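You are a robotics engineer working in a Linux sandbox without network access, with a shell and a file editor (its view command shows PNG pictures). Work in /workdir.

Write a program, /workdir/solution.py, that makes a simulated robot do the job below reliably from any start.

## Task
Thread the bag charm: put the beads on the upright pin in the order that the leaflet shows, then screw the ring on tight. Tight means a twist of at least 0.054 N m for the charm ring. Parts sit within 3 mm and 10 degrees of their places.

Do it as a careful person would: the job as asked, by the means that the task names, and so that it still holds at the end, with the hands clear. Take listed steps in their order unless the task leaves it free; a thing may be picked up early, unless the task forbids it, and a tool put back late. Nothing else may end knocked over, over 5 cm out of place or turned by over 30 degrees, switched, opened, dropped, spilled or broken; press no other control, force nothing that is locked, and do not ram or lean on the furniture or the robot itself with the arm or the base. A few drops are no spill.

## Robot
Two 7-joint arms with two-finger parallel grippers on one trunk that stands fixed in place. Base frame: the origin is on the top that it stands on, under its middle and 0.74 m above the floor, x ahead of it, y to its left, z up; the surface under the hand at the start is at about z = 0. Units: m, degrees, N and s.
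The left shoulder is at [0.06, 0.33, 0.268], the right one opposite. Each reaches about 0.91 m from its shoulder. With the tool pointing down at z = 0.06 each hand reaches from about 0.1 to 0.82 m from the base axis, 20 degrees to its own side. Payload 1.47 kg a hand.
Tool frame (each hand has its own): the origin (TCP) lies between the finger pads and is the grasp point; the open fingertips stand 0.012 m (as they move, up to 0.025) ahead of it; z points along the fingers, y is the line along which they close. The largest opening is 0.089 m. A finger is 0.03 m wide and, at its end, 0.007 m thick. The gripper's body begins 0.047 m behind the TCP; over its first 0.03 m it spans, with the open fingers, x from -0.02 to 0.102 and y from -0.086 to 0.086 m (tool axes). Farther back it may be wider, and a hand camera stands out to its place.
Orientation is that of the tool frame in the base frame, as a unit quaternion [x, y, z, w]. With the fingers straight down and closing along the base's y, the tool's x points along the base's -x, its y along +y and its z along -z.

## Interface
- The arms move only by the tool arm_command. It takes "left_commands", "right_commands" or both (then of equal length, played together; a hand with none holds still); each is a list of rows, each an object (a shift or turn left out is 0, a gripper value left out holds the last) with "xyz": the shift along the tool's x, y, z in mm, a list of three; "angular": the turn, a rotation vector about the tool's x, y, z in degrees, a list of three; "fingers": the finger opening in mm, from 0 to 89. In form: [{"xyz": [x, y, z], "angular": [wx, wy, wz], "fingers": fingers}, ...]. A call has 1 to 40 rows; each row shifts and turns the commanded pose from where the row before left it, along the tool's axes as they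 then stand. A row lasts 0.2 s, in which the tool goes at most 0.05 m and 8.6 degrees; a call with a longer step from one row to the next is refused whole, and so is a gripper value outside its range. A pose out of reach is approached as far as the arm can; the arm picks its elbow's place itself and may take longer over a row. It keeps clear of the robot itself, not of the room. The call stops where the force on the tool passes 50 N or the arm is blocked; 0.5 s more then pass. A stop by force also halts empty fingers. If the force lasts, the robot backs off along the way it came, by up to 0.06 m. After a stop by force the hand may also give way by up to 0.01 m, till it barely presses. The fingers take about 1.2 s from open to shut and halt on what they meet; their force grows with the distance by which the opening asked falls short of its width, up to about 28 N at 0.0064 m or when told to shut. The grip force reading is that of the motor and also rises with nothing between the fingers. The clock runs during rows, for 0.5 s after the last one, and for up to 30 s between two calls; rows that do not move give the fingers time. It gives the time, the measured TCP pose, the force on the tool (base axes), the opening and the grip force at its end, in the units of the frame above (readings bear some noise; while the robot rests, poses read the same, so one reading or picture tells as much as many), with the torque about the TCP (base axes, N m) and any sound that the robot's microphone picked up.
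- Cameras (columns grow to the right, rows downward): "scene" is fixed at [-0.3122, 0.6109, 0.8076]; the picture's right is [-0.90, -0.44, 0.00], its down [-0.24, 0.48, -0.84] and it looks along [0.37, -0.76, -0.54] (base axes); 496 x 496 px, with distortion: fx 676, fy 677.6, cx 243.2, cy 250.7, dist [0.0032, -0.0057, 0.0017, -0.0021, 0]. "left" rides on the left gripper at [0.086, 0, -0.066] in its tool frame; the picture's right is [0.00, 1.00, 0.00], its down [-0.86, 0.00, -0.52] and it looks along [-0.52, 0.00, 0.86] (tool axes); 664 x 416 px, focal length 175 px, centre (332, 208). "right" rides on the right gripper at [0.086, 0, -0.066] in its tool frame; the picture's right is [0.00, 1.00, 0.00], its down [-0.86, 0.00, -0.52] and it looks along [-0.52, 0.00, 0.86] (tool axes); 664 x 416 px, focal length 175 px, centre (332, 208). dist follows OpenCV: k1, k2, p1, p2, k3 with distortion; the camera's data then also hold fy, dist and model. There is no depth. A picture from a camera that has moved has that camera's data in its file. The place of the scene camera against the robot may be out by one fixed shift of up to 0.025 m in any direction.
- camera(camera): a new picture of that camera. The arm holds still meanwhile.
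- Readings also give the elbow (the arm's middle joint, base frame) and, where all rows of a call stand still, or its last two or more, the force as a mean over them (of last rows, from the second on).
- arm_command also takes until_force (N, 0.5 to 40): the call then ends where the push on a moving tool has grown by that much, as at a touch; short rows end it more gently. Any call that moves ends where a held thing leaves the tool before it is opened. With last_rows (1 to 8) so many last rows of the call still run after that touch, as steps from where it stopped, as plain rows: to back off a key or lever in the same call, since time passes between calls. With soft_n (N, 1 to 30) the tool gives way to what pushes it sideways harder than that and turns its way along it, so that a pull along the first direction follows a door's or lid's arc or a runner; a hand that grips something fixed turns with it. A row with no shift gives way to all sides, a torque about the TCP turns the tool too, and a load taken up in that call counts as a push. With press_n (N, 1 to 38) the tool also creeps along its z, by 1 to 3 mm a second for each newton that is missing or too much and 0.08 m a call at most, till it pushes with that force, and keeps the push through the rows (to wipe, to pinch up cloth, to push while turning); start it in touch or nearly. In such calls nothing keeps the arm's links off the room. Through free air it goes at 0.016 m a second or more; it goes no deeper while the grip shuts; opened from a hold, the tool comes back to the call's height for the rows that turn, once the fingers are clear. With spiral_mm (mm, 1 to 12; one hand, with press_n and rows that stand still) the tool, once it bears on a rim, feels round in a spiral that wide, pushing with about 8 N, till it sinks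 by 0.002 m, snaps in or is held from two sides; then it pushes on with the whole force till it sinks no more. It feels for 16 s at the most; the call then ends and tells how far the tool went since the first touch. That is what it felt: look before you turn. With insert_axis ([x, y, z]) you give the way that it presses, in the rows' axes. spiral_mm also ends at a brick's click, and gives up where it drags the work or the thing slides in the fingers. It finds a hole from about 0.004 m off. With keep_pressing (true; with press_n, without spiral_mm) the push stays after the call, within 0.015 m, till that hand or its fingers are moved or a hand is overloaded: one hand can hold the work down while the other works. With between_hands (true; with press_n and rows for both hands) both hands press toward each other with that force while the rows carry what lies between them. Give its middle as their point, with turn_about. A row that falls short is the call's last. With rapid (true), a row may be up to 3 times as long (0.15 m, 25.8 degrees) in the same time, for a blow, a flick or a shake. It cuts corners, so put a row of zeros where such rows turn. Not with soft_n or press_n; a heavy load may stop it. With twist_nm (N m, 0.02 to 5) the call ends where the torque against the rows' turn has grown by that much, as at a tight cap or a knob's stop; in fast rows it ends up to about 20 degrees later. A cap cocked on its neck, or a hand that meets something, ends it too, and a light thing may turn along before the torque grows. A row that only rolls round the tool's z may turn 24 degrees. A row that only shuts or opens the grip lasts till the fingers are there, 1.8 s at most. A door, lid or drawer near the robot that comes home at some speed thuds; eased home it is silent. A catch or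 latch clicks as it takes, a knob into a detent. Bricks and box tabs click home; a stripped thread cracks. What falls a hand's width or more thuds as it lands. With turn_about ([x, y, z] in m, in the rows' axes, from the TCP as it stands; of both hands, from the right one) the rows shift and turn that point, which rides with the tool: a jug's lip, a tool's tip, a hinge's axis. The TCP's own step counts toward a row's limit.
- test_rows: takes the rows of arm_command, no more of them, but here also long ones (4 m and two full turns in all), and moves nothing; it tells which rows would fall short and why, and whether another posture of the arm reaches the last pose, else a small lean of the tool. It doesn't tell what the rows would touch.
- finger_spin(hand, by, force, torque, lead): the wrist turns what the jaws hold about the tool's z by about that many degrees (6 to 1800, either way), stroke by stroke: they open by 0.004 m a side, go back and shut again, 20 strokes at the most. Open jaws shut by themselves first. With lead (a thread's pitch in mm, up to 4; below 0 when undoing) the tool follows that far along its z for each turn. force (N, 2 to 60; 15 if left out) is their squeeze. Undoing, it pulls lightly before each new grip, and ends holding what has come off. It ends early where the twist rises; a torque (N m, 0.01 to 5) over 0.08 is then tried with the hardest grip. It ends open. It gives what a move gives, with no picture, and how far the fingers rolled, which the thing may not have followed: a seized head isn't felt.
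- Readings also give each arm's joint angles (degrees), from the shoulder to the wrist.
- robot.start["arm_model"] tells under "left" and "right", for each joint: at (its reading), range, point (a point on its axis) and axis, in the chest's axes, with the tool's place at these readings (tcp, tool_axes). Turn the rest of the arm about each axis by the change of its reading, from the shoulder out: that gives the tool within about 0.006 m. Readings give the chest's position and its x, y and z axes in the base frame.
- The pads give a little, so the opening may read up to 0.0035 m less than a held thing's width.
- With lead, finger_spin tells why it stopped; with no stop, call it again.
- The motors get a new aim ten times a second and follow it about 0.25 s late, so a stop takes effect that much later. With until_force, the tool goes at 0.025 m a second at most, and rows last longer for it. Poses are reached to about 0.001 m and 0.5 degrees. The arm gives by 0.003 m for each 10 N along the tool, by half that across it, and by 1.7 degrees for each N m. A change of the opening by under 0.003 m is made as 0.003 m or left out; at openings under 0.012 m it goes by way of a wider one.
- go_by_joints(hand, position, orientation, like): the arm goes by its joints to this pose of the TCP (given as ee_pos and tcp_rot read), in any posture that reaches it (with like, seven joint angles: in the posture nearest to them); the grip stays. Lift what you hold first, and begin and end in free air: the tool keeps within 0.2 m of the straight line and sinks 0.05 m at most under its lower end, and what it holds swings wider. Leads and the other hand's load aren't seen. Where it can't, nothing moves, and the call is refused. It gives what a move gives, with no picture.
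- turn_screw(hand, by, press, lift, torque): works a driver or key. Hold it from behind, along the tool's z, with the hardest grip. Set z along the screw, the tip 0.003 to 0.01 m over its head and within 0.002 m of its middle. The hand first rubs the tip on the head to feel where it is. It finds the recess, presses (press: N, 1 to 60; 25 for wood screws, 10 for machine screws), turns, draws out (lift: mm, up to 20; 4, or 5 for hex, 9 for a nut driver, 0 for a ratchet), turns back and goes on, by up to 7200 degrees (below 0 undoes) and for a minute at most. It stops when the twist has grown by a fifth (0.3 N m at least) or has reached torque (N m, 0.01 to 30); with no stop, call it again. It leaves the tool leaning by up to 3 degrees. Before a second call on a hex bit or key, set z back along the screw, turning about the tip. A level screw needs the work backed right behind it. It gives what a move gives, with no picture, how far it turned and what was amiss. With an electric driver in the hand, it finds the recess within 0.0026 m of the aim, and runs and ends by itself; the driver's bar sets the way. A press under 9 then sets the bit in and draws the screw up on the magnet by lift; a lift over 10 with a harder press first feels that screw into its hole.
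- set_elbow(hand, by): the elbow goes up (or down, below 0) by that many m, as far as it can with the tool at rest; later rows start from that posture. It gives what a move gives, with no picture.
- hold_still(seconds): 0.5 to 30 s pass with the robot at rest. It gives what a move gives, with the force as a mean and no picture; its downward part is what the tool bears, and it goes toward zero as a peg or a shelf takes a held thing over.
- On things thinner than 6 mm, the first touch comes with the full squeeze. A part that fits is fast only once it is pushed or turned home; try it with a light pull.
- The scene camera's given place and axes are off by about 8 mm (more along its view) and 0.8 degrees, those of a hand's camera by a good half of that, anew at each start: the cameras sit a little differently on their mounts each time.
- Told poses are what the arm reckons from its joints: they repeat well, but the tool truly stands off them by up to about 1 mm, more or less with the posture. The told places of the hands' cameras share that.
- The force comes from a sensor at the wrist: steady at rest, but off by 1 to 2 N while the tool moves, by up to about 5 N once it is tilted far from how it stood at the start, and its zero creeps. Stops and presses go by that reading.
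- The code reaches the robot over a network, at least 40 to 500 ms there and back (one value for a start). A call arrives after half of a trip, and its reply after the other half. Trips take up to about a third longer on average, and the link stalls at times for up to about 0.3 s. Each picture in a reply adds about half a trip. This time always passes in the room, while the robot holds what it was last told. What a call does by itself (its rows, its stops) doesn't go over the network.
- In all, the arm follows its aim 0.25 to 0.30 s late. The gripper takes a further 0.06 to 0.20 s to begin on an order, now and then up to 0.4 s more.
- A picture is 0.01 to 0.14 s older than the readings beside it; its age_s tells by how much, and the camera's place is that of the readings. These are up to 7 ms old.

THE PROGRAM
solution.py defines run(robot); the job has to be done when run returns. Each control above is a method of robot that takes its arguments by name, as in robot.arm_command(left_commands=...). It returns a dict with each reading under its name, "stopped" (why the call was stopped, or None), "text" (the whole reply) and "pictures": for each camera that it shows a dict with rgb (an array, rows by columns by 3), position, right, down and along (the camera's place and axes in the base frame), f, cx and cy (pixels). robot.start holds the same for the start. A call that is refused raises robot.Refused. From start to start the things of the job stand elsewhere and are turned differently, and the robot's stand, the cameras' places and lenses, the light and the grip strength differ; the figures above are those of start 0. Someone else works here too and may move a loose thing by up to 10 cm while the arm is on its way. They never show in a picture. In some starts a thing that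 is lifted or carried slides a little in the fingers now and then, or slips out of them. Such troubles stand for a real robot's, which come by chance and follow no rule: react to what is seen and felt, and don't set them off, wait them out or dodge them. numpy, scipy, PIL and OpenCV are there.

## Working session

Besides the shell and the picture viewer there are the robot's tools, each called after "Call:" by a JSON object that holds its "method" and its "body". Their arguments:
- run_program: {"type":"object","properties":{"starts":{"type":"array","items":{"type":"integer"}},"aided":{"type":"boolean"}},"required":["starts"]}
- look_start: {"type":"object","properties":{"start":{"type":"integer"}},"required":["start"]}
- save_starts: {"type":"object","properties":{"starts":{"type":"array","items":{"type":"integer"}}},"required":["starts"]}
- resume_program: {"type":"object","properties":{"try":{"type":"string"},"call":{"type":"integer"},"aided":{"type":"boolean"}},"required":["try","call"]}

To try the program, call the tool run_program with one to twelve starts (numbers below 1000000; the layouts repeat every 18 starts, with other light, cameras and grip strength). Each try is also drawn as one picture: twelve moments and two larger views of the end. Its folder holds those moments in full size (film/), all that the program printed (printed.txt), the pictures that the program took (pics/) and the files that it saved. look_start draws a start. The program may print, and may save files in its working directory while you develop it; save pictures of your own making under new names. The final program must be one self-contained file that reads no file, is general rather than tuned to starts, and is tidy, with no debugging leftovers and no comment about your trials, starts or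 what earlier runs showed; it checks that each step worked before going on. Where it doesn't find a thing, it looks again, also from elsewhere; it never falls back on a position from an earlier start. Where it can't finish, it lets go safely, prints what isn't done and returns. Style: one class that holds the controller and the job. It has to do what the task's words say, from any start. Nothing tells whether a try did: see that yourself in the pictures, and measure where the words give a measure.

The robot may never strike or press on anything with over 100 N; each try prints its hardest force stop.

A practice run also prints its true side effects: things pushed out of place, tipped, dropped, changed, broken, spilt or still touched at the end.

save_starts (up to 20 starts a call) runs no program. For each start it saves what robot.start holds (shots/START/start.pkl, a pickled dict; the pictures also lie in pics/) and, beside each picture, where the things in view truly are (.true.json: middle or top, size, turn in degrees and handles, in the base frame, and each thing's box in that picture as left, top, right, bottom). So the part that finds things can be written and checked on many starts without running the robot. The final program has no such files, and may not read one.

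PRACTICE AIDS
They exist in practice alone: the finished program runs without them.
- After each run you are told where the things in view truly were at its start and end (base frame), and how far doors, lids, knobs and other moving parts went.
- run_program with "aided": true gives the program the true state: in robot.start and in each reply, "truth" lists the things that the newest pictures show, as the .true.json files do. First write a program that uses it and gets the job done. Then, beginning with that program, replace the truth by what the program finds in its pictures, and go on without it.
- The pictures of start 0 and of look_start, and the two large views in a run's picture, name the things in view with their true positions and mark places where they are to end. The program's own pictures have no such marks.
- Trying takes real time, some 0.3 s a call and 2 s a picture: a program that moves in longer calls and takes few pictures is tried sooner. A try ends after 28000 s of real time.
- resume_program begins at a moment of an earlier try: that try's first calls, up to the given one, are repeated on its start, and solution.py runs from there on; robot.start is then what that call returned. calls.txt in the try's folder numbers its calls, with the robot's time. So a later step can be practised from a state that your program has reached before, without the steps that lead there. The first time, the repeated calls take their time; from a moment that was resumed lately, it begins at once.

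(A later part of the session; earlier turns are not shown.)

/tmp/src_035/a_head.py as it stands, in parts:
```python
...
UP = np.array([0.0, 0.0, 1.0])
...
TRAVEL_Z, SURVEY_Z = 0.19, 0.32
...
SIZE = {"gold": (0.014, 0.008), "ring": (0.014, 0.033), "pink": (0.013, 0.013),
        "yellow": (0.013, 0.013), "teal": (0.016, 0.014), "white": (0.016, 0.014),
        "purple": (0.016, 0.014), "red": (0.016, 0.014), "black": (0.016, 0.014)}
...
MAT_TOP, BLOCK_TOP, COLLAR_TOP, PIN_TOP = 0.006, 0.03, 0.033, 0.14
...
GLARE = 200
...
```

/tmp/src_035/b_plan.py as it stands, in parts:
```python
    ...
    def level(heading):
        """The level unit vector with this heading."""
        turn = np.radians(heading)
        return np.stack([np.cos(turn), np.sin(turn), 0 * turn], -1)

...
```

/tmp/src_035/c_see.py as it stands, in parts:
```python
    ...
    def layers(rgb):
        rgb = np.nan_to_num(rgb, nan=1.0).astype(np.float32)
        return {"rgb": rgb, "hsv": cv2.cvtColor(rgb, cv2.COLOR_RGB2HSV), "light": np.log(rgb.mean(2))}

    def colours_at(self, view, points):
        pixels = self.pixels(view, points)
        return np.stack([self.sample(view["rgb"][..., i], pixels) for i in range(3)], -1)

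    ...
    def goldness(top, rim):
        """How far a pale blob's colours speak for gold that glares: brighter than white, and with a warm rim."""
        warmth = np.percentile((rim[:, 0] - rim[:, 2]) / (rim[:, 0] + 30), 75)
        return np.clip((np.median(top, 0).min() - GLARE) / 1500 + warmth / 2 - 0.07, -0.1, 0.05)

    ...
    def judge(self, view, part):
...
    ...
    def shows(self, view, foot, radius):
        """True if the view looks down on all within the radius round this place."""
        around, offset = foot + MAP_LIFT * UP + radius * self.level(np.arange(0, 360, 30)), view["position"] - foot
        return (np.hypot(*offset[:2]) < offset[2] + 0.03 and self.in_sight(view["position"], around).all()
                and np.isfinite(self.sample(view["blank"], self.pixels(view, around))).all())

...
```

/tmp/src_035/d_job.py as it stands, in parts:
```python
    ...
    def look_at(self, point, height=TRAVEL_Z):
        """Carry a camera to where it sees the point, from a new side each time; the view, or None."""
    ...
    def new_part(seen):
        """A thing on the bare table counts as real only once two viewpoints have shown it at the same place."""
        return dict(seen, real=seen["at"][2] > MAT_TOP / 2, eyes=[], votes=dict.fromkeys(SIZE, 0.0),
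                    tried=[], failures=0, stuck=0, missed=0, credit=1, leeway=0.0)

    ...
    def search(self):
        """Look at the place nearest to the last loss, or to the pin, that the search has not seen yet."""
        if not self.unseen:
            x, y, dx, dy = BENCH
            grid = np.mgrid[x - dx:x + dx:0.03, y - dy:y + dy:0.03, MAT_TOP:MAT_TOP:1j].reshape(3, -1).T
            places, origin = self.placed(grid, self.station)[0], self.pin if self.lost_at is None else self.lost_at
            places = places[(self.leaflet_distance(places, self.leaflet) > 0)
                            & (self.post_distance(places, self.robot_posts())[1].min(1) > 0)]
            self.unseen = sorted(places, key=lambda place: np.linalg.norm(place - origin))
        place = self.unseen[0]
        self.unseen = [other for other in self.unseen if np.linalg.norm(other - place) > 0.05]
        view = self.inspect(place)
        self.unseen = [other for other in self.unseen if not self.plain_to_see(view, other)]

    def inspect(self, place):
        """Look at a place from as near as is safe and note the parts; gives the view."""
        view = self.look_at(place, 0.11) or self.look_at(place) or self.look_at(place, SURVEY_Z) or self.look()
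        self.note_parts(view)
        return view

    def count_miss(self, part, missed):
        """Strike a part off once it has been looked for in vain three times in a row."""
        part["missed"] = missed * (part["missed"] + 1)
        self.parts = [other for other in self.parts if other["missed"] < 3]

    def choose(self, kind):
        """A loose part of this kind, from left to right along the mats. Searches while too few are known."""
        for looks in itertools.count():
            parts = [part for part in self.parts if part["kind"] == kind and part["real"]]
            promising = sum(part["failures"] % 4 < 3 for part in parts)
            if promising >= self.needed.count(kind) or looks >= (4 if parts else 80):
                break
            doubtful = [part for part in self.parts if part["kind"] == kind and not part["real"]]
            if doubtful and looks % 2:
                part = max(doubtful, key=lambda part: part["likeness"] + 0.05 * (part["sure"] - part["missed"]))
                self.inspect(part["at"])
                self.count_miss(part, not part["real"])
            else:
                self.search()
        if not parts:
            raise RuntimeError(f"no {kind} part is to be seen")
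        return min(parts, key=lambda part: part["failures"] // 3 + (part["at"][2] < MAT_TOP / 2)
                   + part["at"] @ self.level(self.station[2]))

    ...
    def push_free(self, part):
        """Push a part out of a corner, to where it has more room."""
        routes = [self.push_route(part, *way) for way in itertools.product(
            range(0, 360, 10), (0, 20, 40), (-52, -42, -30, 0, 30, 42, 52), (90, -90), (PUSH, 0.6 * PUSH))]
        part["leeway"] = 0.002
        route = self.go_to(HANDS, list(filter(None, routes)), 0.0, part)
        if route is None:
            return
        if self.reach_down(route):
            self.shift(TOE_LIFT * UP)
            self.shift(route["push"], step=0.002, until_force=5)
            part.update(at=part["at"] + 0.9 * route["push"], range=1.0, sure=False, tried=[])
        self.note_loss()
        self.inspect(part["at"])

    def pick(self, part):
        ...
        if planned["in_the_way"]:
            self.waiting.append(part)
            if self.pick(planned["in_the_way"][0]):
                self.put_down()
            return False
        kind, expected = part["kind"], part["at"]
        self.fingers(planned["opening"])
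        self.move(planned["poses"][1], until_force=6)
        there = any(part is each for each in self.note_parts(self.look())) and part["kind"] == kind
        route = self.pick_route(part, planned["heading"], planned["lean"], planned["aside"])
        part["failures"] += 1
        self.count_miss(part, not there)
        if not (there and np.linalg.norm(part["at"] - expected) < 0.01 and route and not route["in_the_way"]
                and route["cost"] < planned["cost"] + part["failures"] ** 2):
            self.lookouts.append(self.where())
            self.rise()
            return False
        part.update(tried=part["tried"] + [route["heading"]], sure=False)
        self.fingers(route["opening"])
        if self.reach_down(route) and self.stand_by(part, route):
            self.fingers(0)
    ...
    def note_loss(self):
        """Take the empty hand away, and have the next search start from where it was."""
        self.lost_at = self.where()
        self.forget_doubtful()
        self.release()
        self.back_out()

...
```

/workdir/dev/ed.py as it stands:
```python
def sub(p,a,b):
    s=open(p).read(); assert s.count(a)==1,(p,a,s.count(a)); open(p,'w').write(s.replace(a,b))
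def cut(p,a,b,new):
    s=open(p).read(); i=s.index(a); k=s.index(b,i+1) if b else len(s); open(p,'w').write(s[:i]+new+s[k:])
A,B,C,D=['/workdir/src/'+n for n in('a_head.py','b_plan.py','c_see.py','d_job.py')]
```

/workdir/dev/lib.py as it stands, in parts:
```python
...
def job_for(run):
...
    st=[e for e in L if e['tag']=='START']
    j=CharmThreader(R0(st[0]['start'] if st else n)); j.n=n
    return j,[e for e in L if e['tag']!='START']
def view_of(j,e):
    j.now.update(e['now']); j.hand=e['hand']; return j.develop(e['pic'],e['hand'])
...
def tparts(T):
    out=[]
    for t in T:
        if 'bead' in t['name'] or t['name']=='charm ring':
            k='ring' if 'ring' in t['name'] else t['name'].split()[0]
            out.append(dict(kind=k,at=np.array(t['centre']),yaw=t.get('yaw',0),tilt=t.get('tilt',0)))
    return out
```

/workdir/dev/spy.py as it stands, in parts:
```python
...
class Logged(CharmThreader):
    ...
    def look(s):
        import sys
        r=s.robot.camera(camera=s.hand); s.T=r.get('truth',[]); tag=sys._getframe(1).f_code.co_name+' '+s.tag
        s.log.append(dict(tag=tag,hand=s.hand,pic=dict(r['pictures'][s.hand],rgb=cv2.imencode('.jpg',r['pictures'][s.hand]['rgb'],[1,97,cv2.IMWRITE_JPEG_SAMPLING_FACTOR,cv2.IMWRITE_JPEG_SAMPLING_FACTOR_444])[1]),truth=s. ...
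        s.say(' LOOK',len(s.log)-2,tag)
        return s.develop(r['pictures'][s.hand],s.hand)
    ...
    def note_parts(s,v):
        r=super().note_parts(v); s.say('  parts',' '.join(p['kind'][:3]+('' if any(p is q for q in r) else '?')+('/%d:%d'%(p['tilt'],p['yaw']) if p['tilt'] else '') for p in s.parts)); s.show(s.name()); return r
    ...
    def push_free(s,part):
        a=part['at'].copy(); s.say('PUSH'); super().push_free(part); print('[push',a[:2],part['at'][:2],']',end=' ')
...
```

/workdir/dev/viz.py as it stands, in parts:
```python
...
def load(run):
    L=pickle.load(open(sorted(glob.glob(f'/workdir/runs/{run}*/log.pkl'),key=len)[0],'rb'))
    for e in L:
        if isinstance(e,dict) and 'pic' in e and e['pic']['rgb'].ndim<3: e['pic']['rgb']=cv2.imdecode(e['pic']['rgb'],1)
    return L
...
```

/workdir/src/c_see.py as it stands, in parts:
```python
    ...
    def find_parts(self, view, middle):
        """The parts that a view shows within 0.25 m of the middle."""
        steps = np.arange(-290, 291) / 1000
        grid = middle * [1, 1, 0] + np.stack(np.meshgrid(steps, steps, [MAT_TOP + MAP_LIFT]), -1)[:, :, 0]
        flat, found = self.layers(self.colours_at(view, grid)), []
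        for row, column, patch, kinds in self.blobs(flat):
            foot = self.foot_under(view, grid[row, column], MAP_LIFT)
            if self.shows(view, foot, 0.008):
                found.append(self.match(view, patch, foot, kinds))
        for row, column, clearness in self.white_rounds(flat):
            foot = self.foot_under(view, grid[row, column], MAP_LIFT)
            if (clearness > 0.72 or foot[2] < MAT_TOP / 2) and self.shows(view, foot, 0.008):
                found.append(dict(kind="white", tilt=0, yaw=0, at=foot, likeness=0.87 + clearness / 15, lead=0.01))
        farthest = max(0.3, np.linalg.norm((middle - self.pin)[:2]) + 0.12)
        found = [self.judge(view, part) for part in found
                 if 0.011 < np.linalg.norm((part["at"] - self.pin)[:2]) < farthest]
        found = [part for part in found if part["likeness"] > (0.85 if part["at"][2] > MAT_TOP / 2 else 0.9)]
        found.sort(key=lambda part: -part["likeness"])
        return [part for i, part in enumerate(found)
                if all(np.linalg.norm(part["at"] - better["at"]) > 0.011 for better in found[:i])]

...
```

```bash
cd /workdir; sed -n '/def layers/,/def blobs/p' src/c_see.py; cat > /tmp/c1.py <<'E'
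exec(open('/workdir/dev/lib.py').read())
out=[]
for s,looks,p in ((53,(1,3,4,6),(0.198,-0.139,0.012)),(60,(1,3,5,6),(0.19,-0.141,0.012))):
    L=pickle.load(open('/workdir/runs/035_start%d/log.pkl'%s,'rb')); row=[]
    for i in looks:
        q=L[i+1]['pic']; im=cv2.imdecode(q['rgb'],1); d=np.array(p)-q['position']
        u=q['cx']+q['f']*d@q['right']/(d@q['along']); v=q['cy']+q['f']*d@q['down']/(d@q['along'])
        row.append(cv2.resize(cv2.getRectSubPix(im,(40,40),(float(u),float(v))),(240,240),interpolation=cv2.INTER_CUBIC))
    out.append(np.hstack(row))
cv2.imwrite('/tmp/c1.png',np.vstack(out)[...,::-1])
E
cd dev; python /tmp/c1.py
```

```text
    def layers(rgb):
        rgb = np.nan_to_num(rgb, nan=1.0).astype(np.float32)
        return {"rgb": rgb, "hsv": cv2.cvtColor(rgb, cv2.COLOR_RGB2HSV), "light": np.log(rgb.mean(2))}

    def colours_at(self, view, points):
        pixels = self.pixels(view, points)
        return np.stack([self.sample(view["rgb"][..., i], pixels) for i in range(3)], -1)

    def behind_robot(self, view, camera):
        """Marks the pixels that show the robot itself."""
        height, width = view["rgb"].shape[:2]
        rays = self.rays(view, np.stack(np.meshgrid(np.arange(1.5, width, 4), np.arange(1.5, height, 4)), -1))
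        rays /= np.linalg.norm(rays, axis=2, keepdims=True)
        balls = [(x, y, z, 0.046) for x, y, *_ in self.pedestal_posts(FLANGE) for z in np.arange(0.03, 0.3, 0.03)]
        for hand in HANDS:
            joints, opening = self.now[hand + "_joint angles"], self.now[hand + "_grip_width"]
            centres, radii = self.body(hand, np.array([joints]), opening)
            keep = (radii < 0.01) | (np.arange(len(radii)) < len(ARM_BALLS)) | (hand != camera)
            balls += list(np.column_stack([centres[0], radii])[keep])
        offsets, radii = np.array(balls)[:, :3] - view["position"], np.array(balls)[:, 3]
        hidden = (rays @ offsets.T > np.sqrt(np.abs((offsets ** 2).sum(1) - radii ** 2))).any(2)
        if camera in HANDS:
            hidden[int(0.7 * len(hidden)):, int(0.2 * width / 4):int(0.8 * width / 4)] = True
        return cv2.resize(hidden.astype(np.uint8), (width, height)) > 0

    def look(self):
        return self.develop(self.robot.camera(camera=self.hand)["pictures"][self.hand], self.hand)

    @staticmethod
    def tinted(view, hue, within, saturation):
        """How well each pixel has this hue and at least this saturation, from 0 to 1."""
        off = np.abs((view["hsv"][..., 0] - hue + 180) % 360 - 180)
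        return np.clip(3 - 2 * off / within, 0, 1) * np.clip(view["hsv"][..., 1] / saturation, 0, 1) ** 2

    # ------------------------------------------------------------------ station and leaflet

    def placed(self, points, frames):
        """Points given in each of the frames (x, y, heading), in the base frame."""
        x, y, heading = np.reshape(np.transpose(frames), (3, -1) + (1,) * (np.ndim(points) - 1))
        return (points[..., :1] * self.level(heading) + points[..., 1:2] * self.level(heading + 90)
                + points[..., 2:] * UP + np.stack([x, y, 0 * x], -1))

    def box_outline(self, view, frames, box, top):
        """The outline of a flat box of the station as lines between pixels, for each frame."""
        corners = np.array([(box[0] + x * box[2], box[1] + y * box[3], top)
                            for x, y in ((1, -1), (1, 1), (-1, 1), (-1, -1), (1, -1))])
        ends = self.placed(np.stack([corners[:-1], corners[1:]], 1), frames)
        facing = np.cross(view["position"] - ends[:, :, 0], ends[:, :, 1] - ends[:, :, 0])[..., 2] > 0
        ends[facing, :, 2] = 0.0
        return self.pixels(view, ends)

    def fit_station(self, views, guesses, spread):
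        """The station's frame near the guesses: a wooden block between two dark mats. And its score."""
        layers = [(view, self.tinted(view, 30, 14, 0.35) + view["blank"], view["blank"] - view["light"])
                  for view in views]

        def score(frames):
            block = mats = 0.0
            for view, wood, dark in layers:
                block += self.contrast(wood, self.box_outline(view, frames, BLOCK, BLOCK_TOP), (1, 4), 1.0).mean(1)
                for mat in MATS:
                    mats += self.contrast(dark, self.box_outline(view, frames, mat, MAT_TOP), (1, 4), 0.3).mean(1)
            return np.maximum(block, 0.01) * (0.2 * len(views) + mats) / len(views) ** 2

        return self.fit(score, guesses, (spread, spread, 600 * spread))

    def find_station(self, view):
        """The likeliest frame of the station in a view, and its score."""
        grid = np.stack(np.meshgrid(np.arange(-0.3, 1, 0.005), np.arange(-1.1, 1.1, 0.005), [0.02]), -1)[:, :, 0]
        wood = np.nan_to_num(self.sample(self.tinted(view, 30, 14, 0.35) + view["blank"], self.pixels(view, grid)))
        spot = ndimage.gaussian_filter(wood, 3) - 1.5 * ndimage.gaussian_filter(wood, 11)
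        peaks = spot == ndimage.maximum_filter(spot, 15)
        return max((self.fit_station([view], [(x, y, turn) for turn in range(0, 360, 10)], 0.01)
                    for x, y, _ in grid[peaks][np.argsort(-spot[peaks])[:3]]), key=lambda found: found[1])

    def on_leaflet(self, across, up, frames):
        """Points of the leaflet's face in the base frame, for each frame of its lower edge."""
        slope = np.radians(LEAFLET_SLOPE)
        return self.placed(np.stack([across, up * np.cos(slope), up * np.sin(slope)], -1), frames)

    def fit_leaflet(self, views, guesses):
        """The leaflet's frame near the guesses, and its score.

        It is known by the lines between its panels and by the gold disc in the last one.
        """
        lines = np.array([[(x, ROWS[0]), (x, ROWS[-1])] for x in COLUMNS]
                         + [[(x, y), (0.0, y)] for y in ROWS[:-1] for x in COLUMNS[[0, -1]]])
        disc = 0.02 * self.level(np.arange(0, 360, 45)) + [COLUMNS[-2:].mean(), ROWS[-2:].mean() - 0.006, 0]
        golds = [self.tinted(view, 42, 8, 0.45) + view["blank"] for view in views]
        for blur, spread in ((4, 0.012), (1.2, 0.004)):
            layers = [self.thin_lines(view, blur) for view in views]

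            def score(frames):
                ends, total = self.on_leaflet(lines[..., 0], lines[..., 1], frames), 0.0
                spots = self.on_leaflet(disc[:, 0], disc[:, 1], frames)
                for view, layer, gold in zip(views, layers, golds):
                    pixels = self.pixels(view, ends)
                    turn = np.exp(-2j * np.radians(self.bearing(np.diff(pixels, axis=-2))))
                    total += np.nan_to_num((self.beside(layer, pixels, [0], 16)[0] * turn).real).mean((1, 2))
                    total += 0.04 * np.nan_to_num(self.sample(gold, self.pixels(view, spots))).mean(1)
                return total

            guesses, quality = self.fit(score, guesses, (spread, spread, 200 * spread), 8)
        return guesses, quality

    @staticmethod
    def thin_lines(view, blur):
        """Thin dark lines as complex numbers: how clear they are, and twice their direction."""
        xx, yy, xy = (ndimage.gaussian_filter(view["light"], 1.2, order=order) for order in ((0, 2), (2, 0), (1, 1)))
        turn = yy - xx - 2j * xy
        depth = ndimage.grey_closing(view["light"], size=7) - view["light"]
        lines = turn / (np.abs(turn) + 0.005) * np.tanh(depth / 0.06) * (xx + yy > 0)
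        return ndimage.gaussian_filter(lines, blur) + view["blank"]

    def find_leaflet(self, views):
        """Search for the leaflet behind the mats."""
        across, back, turn = np.mgrid[-0.25:0.25:0.02, 0.03:0.3:0.015, -32:33:4].reshape(3, -1)
        places = self.placed(np.column_stack([across, back, 0 * turn]), self.station)[0]
        return self.fit_leaflet(views, np.column_stack([places[:, :2], self.station[2] + turn]))

    def drawn_bead(self, patch, paper):
        """The bead drawn somewhere in a patch, on paper of that colour; None if it is too washed out to tell."""
        hue, saturation, value = np.moveaxis(self.layers(patch / paper)["hsv"], -1, 0)
        colour = ndimage.grey_erosion(saturation * np.minimum(1, value / 0.4), 5)
        if colour.max() > 0.2:
            return min(HUES, key=lambda kind: abs(self.wrap(hue.flat[colour.argmax()] - HUES[kind])))
        darkest = ndimage.grey_dilation(value, 7).min()
        return None if colour.max() > 0.12 else "black" if darkest < 0.4 else "white"

    def panel_patches(self, panel):
        """Grids in mm round where a panel shows its bead, in the drawing and in the corner, and on bare paper."""
        (across, up), right, top = np.mgrid[-12:13, -6:13] / 1000, COLUMNS[panel % 4 + 1], ROWS[panel // 4]
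        return np.vstack([self.on_leaflet(across + right - left, up + top - down, self.leaflet)
                          for left, down in ((0.0505, 0.035), (0.0105, 0.009), (0.022, 0.045))])

    def read_panel(self, views, panel):
        """The bead in a panel of the leaflet, or None unless sharp views agree on it."""
        (*patches, paper), votes = self.panel_patches(panel), {}
        for view, patch in itertools.product(views, patches):
            pixels = self.pixels(view, np.array([patch, paper])).reshape(2, -1, 2)
            if np.isfinite(self.sample(view["blank"], pixels)).all():
                name = self.drawn_bead(self.colours_at(view, patch), np.median(self.colours_at(view, paper), (0, 1)))
                sharpness = np.linalg.eigvalsh(np.cov(pixels[0].T))[0] / 11
                votes[name] = votes.get(name, 0.0) + (min(sharpness, 1.5) if name else 0.0)
        best = max(votes, key=votes.get, default=None)
        return best if best and 4 * votes[best] - 3 * sum(votes.values()) > 0.6 else None

    # ------------------------------------------------------------------ parts

    def ground_at(self, point):
        """The height of what a part at this point stands on."""
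        return max([top for box, top in zip(MATS + (BLOCK,), (MAT_TOP, MAT_TOP, BLOCK_TOP))
                    if self.box_distance(point, box, 1.0) < 0.001], default=0.0)

    def in_sight(self, eye, points):
        """Which of the points neither the leaflet, the pin, its block nor a post of the robot hides from the eye."""
        line = points + np.linspace(0.0, 0.9, 40)[:, None, None] * (eye - points)
        posts, _ = self.post_distance(line, np.vstack([self.robot_posts(), self.pin_posts()]))
        clear = np.minimum(posts.min(-1), self.box_distance(line, BLOCK, BLOCK_TOP)) > -0.002
        if self.leaflet is not None:
            clear &= self.leaflet_distance(line, self.leaflet) > -0.002
        return clear.all(0)

    @staticmethod
    def attitudes(kind):
        """The ways to rest that a part's outline tells apart: tilt, and yaw or the heading towards which it tilts."""
        upright = [(0, 90 if kind in SQUARE else 1)]
        spans = {"ring": [(0, 180), (104, 360)], "gold": [(0, 1), (90, 180)]}.get(kind, upright)
        return [(tilt, yaw) for tilt, end in spans for yaw in range(0, end, 10 if tilt else 5)]

    def solids(self, kind):
        """An upright part as convex clouds of points, about its middle; for the ring, that of its nut."""
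        width, height = SIZE[kind]
        rim = self.level(np.arange(0, 360, 20))
        if kind in ROUND:
            levels = np.linspace(-height / 2, height / 2, 7)
            return [np.vstack([np.sqrt(width ** 2 / 4 - z ** 2) * rim + z * UP for z in levels])]
        if kind == "ring":
            spokes = self.level(np.arange(0, 361, 30))
            wire = (0.0097 * spokes[:, [0, 2, 1]] + 0.0165 * UP)[:, None] + 0.0018 * np.vstack([np.eye(3), -np.eye(3)])
            return [np.vstack([width / 2 * rim + z * UP for z in (-0.005, 0.005)]), *np.hstack([wire[:-1], wire[1:]])]
        if kind in SQUARE:
            rim = np.sqrt(2) * self.level(np.arange(45, 360, 90))
        return [np.vstack([width / 2 * rim + z * UP for z in (-height / 2, height / 2)])]

    def silhouette(self, kind, tilt, yaw, eye, level):
        """How a part covers a map in mm at this level over its foot, seen from an eye that far from the foot."""
        turn = Rotation.from_euler("ZYZ", (yaw, tilt, 90 * (tilt > 0)), degrees=True).as_matrix()
        clouds = [(cloud @ turn.T, 255) for cloud in self.solids(kind)]
        middle = -clouds[0][0][:, 2].min() * UP
        if kind != "ring":
            end = np.sign(eye @ turn[:, 2]) * SIZE[kind][1] / 2 * UP
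            clouds.append(((HOLE / 2 * self.level(np.arange(0, 360, 30)) + end) @ turn.T, 80))
        canvas = np.zeros((4 * 65, 4 * 65), np.uint8)
        for cloud, shade in clouds:
            rays = np.vstack([MAP_LIFT * UP, cloud + middle]) - eye
            flat = rays[:, :2] * (level - eye[2]) / rays[:, 2:]
            outline = cv2.convexHull(np.int32(16 * (4000 * (flat[1:] - flat[0]) + 129.5)))
            cv2.fillConvexPoly(canvas, outline, shade, shift=4)
        shape = cv2.resize(canvas, (65, 65), interpolation=cv2.INTER_AREA) / np.float32(255)
        return cv2.GaussianBlur(shape, (0, 0), np.hypot(5.5 * np.linalg.norm(eye), 0.8))

    @staticmethod
    def goldness(top, rim):
        """How far a pale blob's colours speak for gold that glares: brighter than white, and with a warm rim."""
        warmth = np.percentile((rim[:, 0] - rim[:, 2]) / (rim[:, 0] + 30), 75)
        return np.clip((np.median(top, 0).min() - GLARE) / 1500 + warmth / 2 - 0.07, -0.1, 0.05)

    def kinds_by_colour(self, top, rim):
        """The kinds of part that may have these colours, each with a bonus to its likeness."""
        hue, saturation, _ = self.layers(np.median(top, 0)[None, None])["hsv"][0, 0]
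        if saturation < 0.13:
            return dict(dict.fromkeys(("gold", "ring"), self.goldness(top, rim)), white=0.0)
        name = min(HUES, key=lambda kind: abs(self.wrap(hue - HUES[kind])))
        if name not in ("gold", "yellow"):
            return {name: 0.0}
        yellowness = min((hue - 44.5) / 3, (saturation - 0.42) / 0.1)
        return {"gold": 0.0, "ring": 0.0, "yellow": 0.04 * np.clip(yellowness, -1, 1)}

    def match(self, view, patch, foot, kinds):
        """The kind, place and attitude of the part that best explains a patch of a level map about this foot."""
        eye, found = view["position"] - foot, []
        for kind, bonus in kinds.items():
            for tilt, yaw in self.attitudes(kind):
                shape = self.silhouette(kind, tilt, yaw, eye, MAT_TOP + MAP_LIFT - foot[2])
                overlap = cv2.matchTemplate(patch, shape, cv2.TM_CCORR) / np.linalg.norm(shape) / np.linalg.norm(patch)
                row, column = np.add(np.unravel_index(overlap[1:-1, 1:-1].argmax(), overlap[2:, 2:].shape), 1)
                near = overlap[row - 1:row + 2, column - 1:column + 2]
                nudge = [(c - a) / max(2 * (2 * b - a - c), 1e-4) for a, b, c in (near[1], near[:, 1])]
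                shift = np.clip(nudge, -1, 1) + [column, row] - len(overlap) // 2
                found.append({"kind": kind, "tilt": tilt, "yaw": yaw, "at": foot + np.r_[shift, 0] / 1000,
                              "likeness": near[1, 1] + bonus - 0.03 * (tilt > 0)})
        best = max(found, key=lambda part: part["likeness"])
        rival = max([part["likeness"] for part in found if part["kind"] != best["kind"]], default=0.0)
        return dict(best, lead=min(best["likeness"] - rival, 0.03))

    def hole_axis(self, view, part):
        """The direction from a bead's middle to the darkest pit on it, and how deep that looks."""
        radius = SIZE[part["kind"]][1] / 2
        middle, steps = part["at"] + radius * UP, np.mgrid[-24:25, -24:25, :1].T[0] / 2000
        facing = Rotation.align_vectors([view["position"] - middle], [UP])[0].as_matrix()
        light = ndimage.grey_opening(self.layers(self.colours_at(view, middle + steps @ facing.T))["light"], 7)
        xx, yy, xy = (ndimage.gaussian_filter(light, 2.6, order=order) for order in ((0, 2), (2, 0), (1, 1)))
        pits = 2 * (xx + yy - np.hypot(xx - yy, 2 * xy)) * (np.linalg.norm(steps, axis=2) < radius)
        step = steps.reshape(-1, 3)[pits.argmax()]
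        return facing @ (step + np.sqrt(abs(radius ** 2 - step @ step)) * UP) / radius, pits.max()

    def judge(self, view, part):
        """Add to a part its range, longer in a slanting view, a bead's tilt by its hole, and whether that is sure."""
        eye, (axis, depth) = view["position"] - part["at"], self.hole_axis(view, part)
        part["range"] = eye @ eye / eye[2]
        outlined = part["kind"] in ("ring", "gold")
        part["sure"] = part["range"] < FAIR_RANGE and (outlined or depth > 0.05)
        if part["kind"] == "gold" and part["sure"] and not part["tilt"] and (depth < 0.05 or axis[2] < 0.8):
            part["likeness"] -= 0.1
        if outlined:
            return part
        if not part["sure"]:
            return dict(part, tilt=90 * (part["range"] < CLOSE_RANGE and (depth < 0.03 or axis[2] < 0.88)))
        if part["kind"] in SQUARE and axis[2] < 0.6:
            return dict(part, tilt=90, yaw=self.bearing(axis) + self.wrap(part["yaw"] - self.bearing(axis), 90))
        if part["kind"] in ROUND and axis[2] < 0.88:
            return dict(part, tilt=np.clip(np.degrees(np.arccos(axis[2])), 43, 90), yaw=self.bearing(axis))
        return part

    def blobs(self, flat):
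```

View /tmp/c1.png

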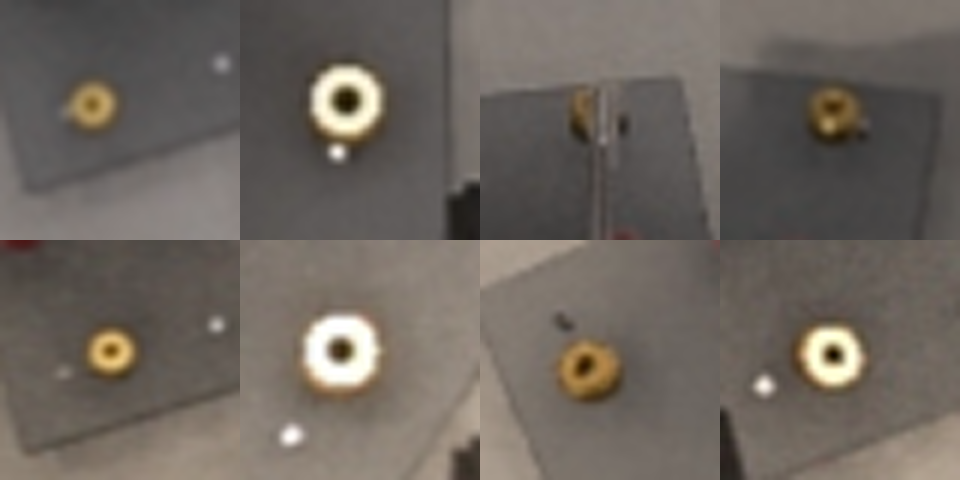

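```bash
cd /workdir; sed -n '/def develop/,/def layers/p' src/c_see.py; cat dev/evalparts.py; cat dev/lib.py | head -50
```

```text
    def develop(self, picture, camera):
        """Make a view of a picture: true pose, even colours, and blanks where the robot is in the way."""
        view = dict(picture, axes=np.column_stack([picture[name] for name in ("right", "down", "along")]))
        if camera in HANDS:
            (place, tool), (position, axes) = self.pose(camera), self.mount[camera]
            view.update(position=place + tool @ position, axes=tool @ axes)
        rgb = cv2.GaussianBlur(picture["rgb"].astype(np.float32), (0, 0), 0.6) + 1
        tints = (rgb / rgb.mean(2, keepdims=True))[(rgb.min(2) > 40) & (rgb.max(2) < 200)][::20]
        cast = np.median(tints, axis=0)
        for _ in range(5):
            cast = np.average(tints, axis=0, weights=1 / (((tints - cast) ** 2).sum(1) + 0.002) ** 2)
        view.update(self.layers(rgb / cast))
        view["blank"] = np.where(self.behind_robot(view, camera), np.nan, 0.0)
        return view

    @staticmethod
    def layers(rgb):
import sys; sys.path.insert(0,'/workdir/dev')
from lib import *
from collections import defaultdict,Counter
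from multiprocessing import Pool
def one(run):
    j,L=job_for(run); j.station=station0(j.n); out=[]; bad=[]
    j.leaflet=L[-1].get('leaflet',None); done=set()
    for i,e in enumerate(L[:140]):
        if e['tag'].split()[0] not in('look_at','pick') or not e['truth']: continue
        v=view_of(j,e); j.stack_top=e.get('stack',0.13); T=[p for p in tparts(e['truth']) if 0<p['at'][2]<0.045 and np.linalg.norm((p['at']-j.pin)[:2])>0.01]
        key=(tuple(np.round(v['position']*50)),str(sorted(str(p['at']) for p in T)))
        if key in done: continue
        done.add(key)
        P=j.find_parts(v,v['position']+0.06*j.level(j.heading())); h=j.heading()
        def cut(c,lab):
            g=c*[1,1,0]+0.013*UP+np.stack(np.meshgrid(*[np.arange(-22,22,0.44)/1000]*2,[0]),-1)[:,:,0]; bad.append((np.nan_to_num(j.colours_at(v,g))*1.3,lab))
        for p in P:
            q=min(T,key=lambda q:np.linalg.norm((q['at']-p['at'])[:2]),default=None); d=np.linalg.norm((p['at']-q['at'])[:2])*1000 if q else 99
            if d>(16 if q and q['kind']=='ring' and q['tilt']>10 else 9): out.append(('FP',p['kind'],p['range'])); cut(p['at'],'FP%s %.2f %.2f'%(p['kind'][:2],p['range'],p.get('cl',0))) if p['range']<0.42 else 0; continue
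            q['hit']=1
            if q['kind']!=p['kind']: out.append(('X',q['kind']+'>'+p['kind'],p['range'])); cut(p['at'],'%s>%s %.2f %.1f'%(q['kind'][:2],p['kind'][:2],p['range'],p.get('cl',0))); continue
            if q['kind']=='black': continue
            tq=min(q['tilt'],180-q['tilt']) if q['kind']!='ring' else q['tilt']; ax,dep=j.hole_axis(v,p); th=np.degrees(np.arccos(np.clip(ax[2],-1,1)))
            if tq>10:
                out.append(('lying',q['kind'],p['range'],tq,p['tilt'],p['sure'],th,dep))
                if p['range']<0.3 and (p['sure'] and abs(p['tilt']-tq)>15): cut(p['at'],'L%d>%d %d %.2f'%(tq,p['tilt'],p['yaw'],dep))
                continue
            if p['tilt']: out.append(('T',p['kind'],p['range'])); cut(p['at'],'T%d %.3f %.2f'%(th,dep,p['range']))
            out.append(('ok',p['kind'],p['range'],p['likeness'],d,th,dep,p['lead']))
        for q in T:
            if 'hit' not in q and j.plain_to_see(v,np.r_[q['at'][:2],j.ground_at(q['at'])]):
                d=v['position']-q['at']; out.append(('miss',q['kind'],d@d/d[2])); cut(q['at'],'miss %s %.2f'%(q['kind'][:3],d@d/d[2]))
    return out,bad
R=Pool(2).map(one,sys.argv[1:],1); out=sum((r[0] for r in R),[]); bad=sum((r[1] for r in R),[])
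for lo,hi in((0,0.22),(0.22,0.3),(0.3,0.45),(0.45,2)):
    o=[x for x in out if lo<x[2]<=hi]; print('range',hi,dict(Counter(x[0]+' '+x[1] for x in o if x[0] not in('ok','lying'))))
    if hi<0.4:
      for k in SIZE:
        a=np.array([x[3:] for x in o if x[0]=='ok' and x[1]==k])
        if len(a): print('  %-6s n%3d like %.2f/%.2f err %.1f/%.1f tilt %d/%d depth %.3f/%.3f lead %.3f'%(k,len(a),a[:,0].min(),np.median(a[:,0]),np.median(a[:,1]),a[:,1].max(),np.median(a[:,2]),a[:,2].max(),a[:,3].min(),np.median(a[:,3]),a[:,4].min()))
      print('  lying',dict(Counter('%s%d>%d%s'%(x[1][:2],x[3],round(x[4]/5)*5,'' if x[5] else '?') for x in o if x[0]=='lying')))
if bad: sheet([b[0] for b in bad[:65]],13,labels=[b[1] for b in bad])
import sys,json,time; sys.path.insert(0,'/workdir/dev')
from viz import *
np.set_printoptions(suppress=True,precision=3,linewidth=200)
exec(compile(''.join(open(f).read() for f in sorted(glob.glob('/workdir/src/[a-z]_*.py'))),'core','exec'))
class R0:
    def __init__(s,n): s.start=pickle.load(open(f'/workdir/shots/{n}/start.pkl','rb')) if isinstance(n,int) else n
def truth0(n):
    th={}
    for c in ['scene','left','right']:
        for t in json.load(open(f'/workdir/shots/{n}/pics/000_{c}.true.json'))['things']:
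            if 'centre' in t: th[(t['name'],tuple(t['centre']))]=t
    return list(th.values())
def station0(n): return np.array([0.504,0.33,45] if n%18 in(1,13) else [0.176,-0.29,-90])
def job_for(run):
    L=load(run); d=sorted(glob.glob(f'/workdir/runs/{run}*'),key=len)[0]; n=int(d.split('start')[1])
    st=[e for e in L if e['tag']=='START']
    j=CharmThreader(R0(st[0]['start'] if st else n)); j.n=n
    return j,[e for e in L if e['tag']!='START']
def view_of(j,e):
    j.now.update(e['now']); j.hand=e['hand']; return j.develop(e['pic'],e['hand'])
def leaf_truth(T):
    L=[t for t in T if t['name']=='bag charm leaflet']
    if not L: return None
    L=L[0]; return np.r_[(np.array(L['centre'])-0.098*CharmThreader.level(L['yaw']+90))[:2],L['yaw']]
def rect(j,v,f,res=0.001):
    a,u=np.meshgrid(np.arange(-0.22,0.22,res),np.arange(0.305,-0.01,-res)); px=j.pixels(v,j.on_leaflet(a,u,f)[0]).astype(np.float32)
    return cv2.remap((v['rgb']*np.where(np.isnan(v['blank']),0.4,1)[...,None]).astype(np.float32),px[...,0],px[...,1],cv2.INTER_LINEAR)
def tparts(T):
    out=[]
    for t in T:
        if 'bead' in t['name'] or t['name']=='charm ring':
            k='ring' if 'ring' in t['name'] else t['name'].split()[0]
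            out.append(dict(kind=k,at=np.array(t['centre']),yaw=t.get('yaw',0),tilt=t.get('tilt',0)))
    return out
```

```bash
cd /workdir/dev; export OMP_NUM_THREADS=1 OPENBLAS_NUM_THREADS=1; cat > gw3.py <<'E'
import sys; sys.path.insert(0,'/workdir/dev')
from lib import *
from multiprocessing import Pool
def one(run):
    j,L=job_for(run); out=[]; j.leaflet=L[-1]['leaflet']; j.station=L[-1]['station']; c=j.level(np.arange(0,360,18))
    for i,e in enumerate(L[:90]):
        if e['tag'].split()[0] not in('look_at','pick') or not e['truth']: continue
        v=view_of(j,e)
        for q in tparts(e['truth']):
            d=v['position']-q['at']; r=d@d/d[2]
            if q['at'][2]<0.02 and q['tilt']<10 and r<0.3 and q['kind'] in('gold','white','pink','yellow','teal') and j.shows(v,q['at']*[1,1,0]+0.006*UP,0.01):
                top,rim=[j.colours_at(v,q['at']*[1,1,0]+0.013*UP+k*c) for k in(0.0047,0.0074)]
                m=np.median(top,0); out.append((q['kind'],m.min(),1-m.min()/m.max(),j.goldness(top,rim),np.percentile((rim[:, 0] - rim[:, 2]) / (rim[:, 0] + 30), 75),run,i))
    return out
import os
runs=[os.path.basename(d) for a in sys.argv[1:] for d in glob.glob('/workdir/runs/%s*'%a) if os.path.exists(d+'/log.pkl')]
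O=sum(Pool(2).map(one,runs,1),[]); pickle.dump(O,open('/tmp/gw3.pkl','wb'))
for k in('gold','white','pink','yellow','teal'):
    a=np.array([o[1:5] for o in O if o[0]==k]); print(k,len(a),'min',np.percentile(a[:,0],[50,90,99,100]),'n>200',(a[:,0]>200).sum())
    b=a[(a[:,0]>200)|(a[:,1]<0.13)]
    if len(b): print('   pale',len(b),'goldness',np.percentile(b[:,2],[0,5,50,95,100]),'warm',np.percentile(b[:,3],[0,5,50,95,100]),'min',np.percentile(b[:,0],[0,5,50]))
E
time python gw3.py 026 029 030 035
```

```text
gold 253 min [100.369 204.6   228.484 239.7  ] n>200 29
   pale 37 goldness [-0.086 -0.024  0.032  0.05   0.05 ] warm [0.057 0.107 0.193 0.248 0.267] min [133.039 177.957 218.458]
white 301 min [129.44  158.758 176.445 188.096] n>200 0
   pale 301 goldness [-0.1   -0.1   -0.1   -0.075 -0.056] warm [-0.019  0.006  0.031  0.054  0.071] min [ 79.295  98.097 129.44 ]
pink 108 min [ 82.805 102.543 122.139 129.918] n>200 0
yellow 184 min [48.84  63.501 76.133 87.041] n>200 0
teal 84 min [32.933 43.361 49.534 51.974] n>200 0
real	0m31.079s
user	0m59.542s
sys	0m1.063s
```

```bash
cd /workdir; export OMP_NUM_THREADS=1 OPENBLAS_NUM_THREADS=1
RUNS=$(cd runs; ls -d 035_* 030_*); cd dev; python evalparts.py $RUNS | grep "^range"; cd ..
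python - <<'E'
exec(open('dev/ed.py').read())
sub(C,'''        hue, saturation, _ = self.layers(np.median(top, 0)[None, None])["hsv"][0, 0]
        if saturation < 0.13:
            return dict(dict.fromkeys(("gold", "ring"), self.goldness(top, rim)), white=0.0)
''','''        hue, saturation, _ = self.layers(np.median(top, 0)[None, None])["hsv"][0, 0]
        glare = max(np.median(top, 0).min() - GLARE, 0)
        if saturation < 0.13 or glare:
            return dict(dict.fromkeys(("gold", "ring"), self.goldness(top, rim)), white=-glare / 400)
''')
sub(C,'''        found = [self.judge(view, part) for part in found
                 if 0.011 < np.linalg.norm((part["at"] - self.pin)[:2]) < farthest]
''','''        found = [self.judge(view, part) for part in found
                 if 0.011 < np.linalg.norm((part["at"] - self.pin)[:2]) < farthest]
''')
E
cd dev; python evalparts.py $RUNS | grep "^range"; grep -n "gol./90" ../runs/035_start51/trace.txt | head -2; grep -n "gol/90" -B8 ../runs/035_start51/trace.txt | cut -c1-150 | head -12;  python - <<'E'
import pickle
L=pickle.load(open('/workdir/runs/035_start51/log.pkl','rb')); print([l['station'] for l in L[1:8]],L[-1]['station'])
E
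```

```text
range 0.22 {'T yellow': 9, 'miss black': 3, 'FP white': 2, 'T gold': 1, 'X gold>teal': 1, 'X gold>white': 1}
range 0.3 {'FP black': 3, 'miss gold': 1, 'FP white': 3, 'T gold': 1, 'miss black': 1, 'FP purple': 1, 'FP gold': 1}
range 0.45 {'FP gold': 3, 'X ring>gold': 1, 'miss gold': 2, 'FP white': 8, 'T gold': 2, 'FP purple': 2, 'X yellow>gold': 1, 'FP black': 2, 'X gold>yellow': 1}
range 2 {'FP gold': 29, 'FP white': 16, 'X ring>gold': 5, 'FP black': 3, 'FP yellow': 9, 'FP purple': 1, 'FP pink': 4, 'FP teal': 7, 'X yellow>gold': 5, 'X gold>white': 3, 'X ring>white': 1}
range 0.22 {'T yellow': 9, 'miss black': 3, 'FP white': 2, 'T gold': 1, 'X gold>white': 1}
range 0.3 {'FP black': 3, 'miss gold': 1, 'FP white': 3, 'T gold': 1, 'miss black': 1, 'FP purple': 1, 'FP gold': 1}
range 0.45 {'FP gold': 3, 'X ring>gold': 1, 'miss gold': 2, 'FP white': 8, 'T gold': 2, 'FP purple': 2, 'X yellow>gold': 1, 'FP black': 2, 'X gold>yellow': 1}
range 2 {'FP gold': 29, 'FP white': 16, 'X ring>gold': 5, 'FP black': 3, 'FP yellow': 9, 'FP purple': 1, 'FP pink': 4, 'FP teal': 7, 'X yellow>gold': 5, 'X gold>white': 3, 'X ring>white': 1}
49:  parts red pur whi gol bla yel? gol? tea? rin? pin? whi? gol?/90:170
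106:  parts rin whi tea gol red? pur? whi? bla? yel? pin? gol?/90:170
26-  go_ r n0  t28 [0.0822, -0.5903, 0.264] F [0.0, -0.3, 0.0] Tz -0.01 w 0.026 [-57 -29 -27 134  -4  91 -35] 
27-  go_ r n0  t30 [0.0265, -0.5104, 0.2372] F [-0.2, 0.7, -0.3] Tz -0.04 w 0.026 [-87 -34 -24 144   3  97 -91] 
28-  go_ r n0  t32 [0.0288, -0.4498, 0.2176] F [-0.1, 0.5, -0.1] Tz -0.03 w 0.026 [-125  -39  -14  155   13  102 -151] 
29-GO right {'cost': 0.019} 6.7s
30-  arm r n1 {'until_force': 5} t33 [0.0287, -0.4499, 0.2177] F [0.3, 0.8, -0.1] Tz -0.05 w 0.026 [-125  -38  -14  155   13  102 -151] 
31- LOOK 2 look_at survey
32-  parts gol red pur whi rin
33-  parts gol red pur whi bla whi? rin?
34:  parts yel gol tea rin pin whi gol/90:170 gol? red? pur? whi? bla?
[array([ 1.78363224e-01, -2.99245999e-01,  2.70049314e+02]), array([ 1.80896116e-01, -2.87271713e-01,  2.69796825e+02]), array([ 1.80896116e-01, -2.87271713e-01,  2.69796825e+02]), array([ 1.76102985e-01, -2.89456035e-01,  2.69978470e+02]), array([ 1.76102985e-01, -2.89456035e-01,  2.69978470e+02]), array([ 1.76102985e-01, -2.89456035e-01,  2.69978470e+02]), array([ 1.76102985e-01, -2.89456035e-01,  2.69978470e+02])] [ 1.76102985e-01 -2.89456035e-01  2.69978470e+02]
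```

```bash
cd /workdir; python - <<'E'
exec(open('dev/ed.py').read())
sub(D,'''        """A thing on the bare table counts as real only once two viewpoints have shown it at the same place."""
        return dict(seen, real=seen["at"][2] > MAT_TOP / 2, eyes=[], votes=dict.fromkeys(SIZE, 0.0),
''','''        """A thing off the mats counts as real only once two viewpoints have shown it at the same place."""
        return dict(seen, real=abs(seen["at"][2] - MAT_TOP) < 0.003, eyes=[], votes=dict.fromkeys(SIZE, 0.0),
''')
sub(D,'''        view = self.inspect(place)
        self.unseen =''','''        view = self.close_look(place)
        self.note_parts(view)
        self.unseen =''')
sub(D,'''    def inspect(self, place):
        """Look at a place from as near as is safe and note the parts; gives the view."""
        view = self.look_at(place, 0.11) or self.look_at(place) or self.look_at(place, SURVEY_Z) or self.look()
        self.note_parts(view)
        return view

    def count_miss(self, part, missed):
        """Strike a part off once it has been looked for in vain three times in a row."""
        part["missed"] = missed * (part["missed"] + 1)
        self.parts = [other for other in self.parts if other["missed"] < 3]
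''','''    def close_look(self, place):
        """A view of a place from as near as is safe."""
        return self.look_at(place, 0.11) or self.look_at(place) or self.look_at(place, SURVEY_Z) or self.look()

    def confirm(self, part, view):
        """Note a view's parts; True if it bears this one out. The third miss in a row strikes the part off."""
        kind = part["kind"]
        there = any(part is each for each in self.note_parts(view)) and part["kind"] == kind and part["real"]
        part["missed"] = 0 if there else part["missed"] + 1
        self.parts = [other for other in self.parts if other["missed"] < 3]
        return there
''')
sub(D,'''                self.inspect(part["at"])
                self.count_miss(part, not part["real"])
''','''                self.confirm(part, self.close_look(part["at"]))
''')
sub(D,'''        self.note_loss()
        self.inspect(part["at"])
''','''        self.note_loss()
        self.confirm(part, self.close_look(part["at"]))
''')
sub(D,'''            self.inspect(part["at"])
            self.push_free(part)
''','''            if self.confirm(part, self.close_look(part["at"])):
                self.push_free(part)
''')
sub(D,'''        there = any(part is each for each in self.note_parts(self.look())) and part["kind"] == kind
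''','''        there = self.confirm(part, self.look())
''')
sub(D,'''        self.count_miss(part, not there)
''','')
E
grep -n "inspect\|count_miss" src/*.py dev/spy.py; grep -n "^PUSH" -B12 -A16 runs/035_start52/trace.txt | cut -c1-200
```

```text
86-GO left None 0.0s
87-GO left None 0.0s
88- plans left [(1.25, [49, -5, 29, 135, 68, 38, -101], 2)]
89- plans right [(0.74, [-27, -36, -33, 151, 8, 98, -143], 2)]
90-  go_ r n0  t117 [0.1852, -0.4152, 0.2177] F [-0.2, -0.3, -0.3] Tz -0.02 w 0.026 [ -25  -36  -34  151    7   98 -142] 
91-GO right {'cost': 0.526} 11.1s
92-  arm r n8 {'until_force': 5} t121 [0.1857, -0.4164, 0.1383] F [0.0, 0.0, -0.6] Tz -0.01 w 0.026 [ -23  -27  -40  158    6   82 -150] 
93- LOOK 5 look_at gold
94-  arm r n4  t123 [0.1866, -0.4159, 0.2178] F [-0.2, -0.1, -0.8] Tz -0.02 w 0.026 [ -24  -37  -35  151    7   97 -142] 
95-  parts red pur rin tea gol bla whi? yel? gol? pin? whi?
96-   T gold flat bead [0.182, -0.188, 0.01] -119.0 0
97-   T gold flat bead [0.108, -0.454, 0.01] -93.0 0
98:PUSH
99- plans left [(3.21, [53, 17, 7, 108, 62, 55, -20], 2)]
100- plans right [(2.55, [43, -19, 23, 141, -8, 106, -107], 2)]
101- plans left [(0.08, [21, -11, -5, 117, 43, 86, -109], 2)]
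102-  go_ l n0  t129 [0.3853, 0.0661, 0.3565] F [0.1, -0.3, -0.5] Tz -0.01 w 0.026 [  19  -12   -3  117   44   86 -109] 
103-  go_ r n0  t132 [0.1601, -0.2098, 0.228] F [-0.1, 0.0, 0.4] Tz -0.01 w 0.026 [  44  -19   23  141   -8  106 -107] 
104-  arm r n1 0.0 t133 [0.1604, -0.2102, 0.2279] F [0.0, -0.1, 0.3] Tz -0.02 w 0.0 [  43  -19   22  141   -8  106 -107] 
105-GO right {'cost': 2.132} 7.5s
106-  arm r n9 {'until_force': 6} t140 [0.1566, -0.2336, 0.0696] F [-0.1, 0.1, 0.6] Tz 0.0 w 0.0 [ 42   1  23 155 -12  76 -96] 
107-  arm r n10 {'until_force': 4} t143 [0.1517, -0.2571, 0.0514] F [-0.1, -0.1, 0.5] Tz 0.0 w 0.0 [ 41   1  23 159 -14  71 -95] 
108-  arm r n14 {'until_force': 3} t146 [0.1517, -0.2563, 0.0446] F [0.0, 0.3, 1.0] Tz 0.01 w 0.0 [ 40   3  22 159 -15  70 -94] ["stopped in row 9 (right hand): the force on the tool changed by as muc
109-  arm r n1  t147 [0.1518, -0.2565, 0.0454] F [0.0, 0.0, 0.3] Tz -0.01 w 0.0 [ 40   3  22 159 -15  70 -94] 
110-  arm r n34 {'until_force': 5} t149 [0.1632, -0.2587, 0.045] F [-0.5, 0.3, 0.2] Tz -0.07 w 0.0 [ 39   3  21 159 -17  70 -95] ["stopped in row 9 (right hand): the force on the tool changed by as mu
111-  arm r n1 26.0 t151 [0.1629, -0.2593, 0.0462] F [-0.7, -1.7, 3.1] Tz 0.01 w 0.0268 [ 39   3  21 158 -17  70 -95] 
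112-  arm r n6  t153 [0.1628, -0.2579, 0.0753] F [-0.2, 0.0, 0.0] Tz 0.01 w 0.026 [ 40  -4  22 159 -14  76 -99] 
113-  arm r n6  t154 [0.1689, -0.2267, 0.1003] F [-0.3, 0.1, 0.8] Tz 0.02 w 0.026 [ 41  -4  23 152 -12  82 -99] 
114-  arm r n6  t156 [0.1689, -0.227, 0.2053] F [0.2, -0.3, 0.2] Tz -0.04 w 0.026 [  42  -20   22  146   -9  102 -108] 
```

```bash
cd /workdir; grep -n "gol/90" -B3 runs/035_start52/trace.txt | grep "LOOK\|parts" | cut -c1-120; cat > /tmp/c1.py <<'E'
exec(open('/workdir/dev/lib.py').read())
out=[]
for s,looks,p in ((51,(0,1,2,3),(0.176,-0.29,0.035)),(52,(0,1,2,4),(0.176,-0.29,0.035))):
    L=pickle.load(open('/workdir/runs/035_start%d/log.pkl'%s,'rb')); row=[]
    for i in looks:
        q=L[i+1]['pic']; im=cv2.imdecode(q['rgb'],1); d=np.array(p)-q['position']
        u=q['cx']+q['f']*d@q['right']/(d@q['along']); v=q['cy']+q['f']*d@q['down']/(d@q['along'])
        row.append(cv2.resize(cv2.getRectSubPix(im,(70,70),(float(u),float(v))),(240,240),interpolation=cv2.INTER_CUBIC))
    out.append(np.hstack(row))
cv2.imwrite('/tmp/c1.png',np.vstack(out)[...,::-1])
E
cd dev; python /tmp/c1.py
```

```text
45- LOOK 3 pick gold
46:  parts pur gol whi bla gol/90:160 yel? gol? pin? whi? tea? rin? red?
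```

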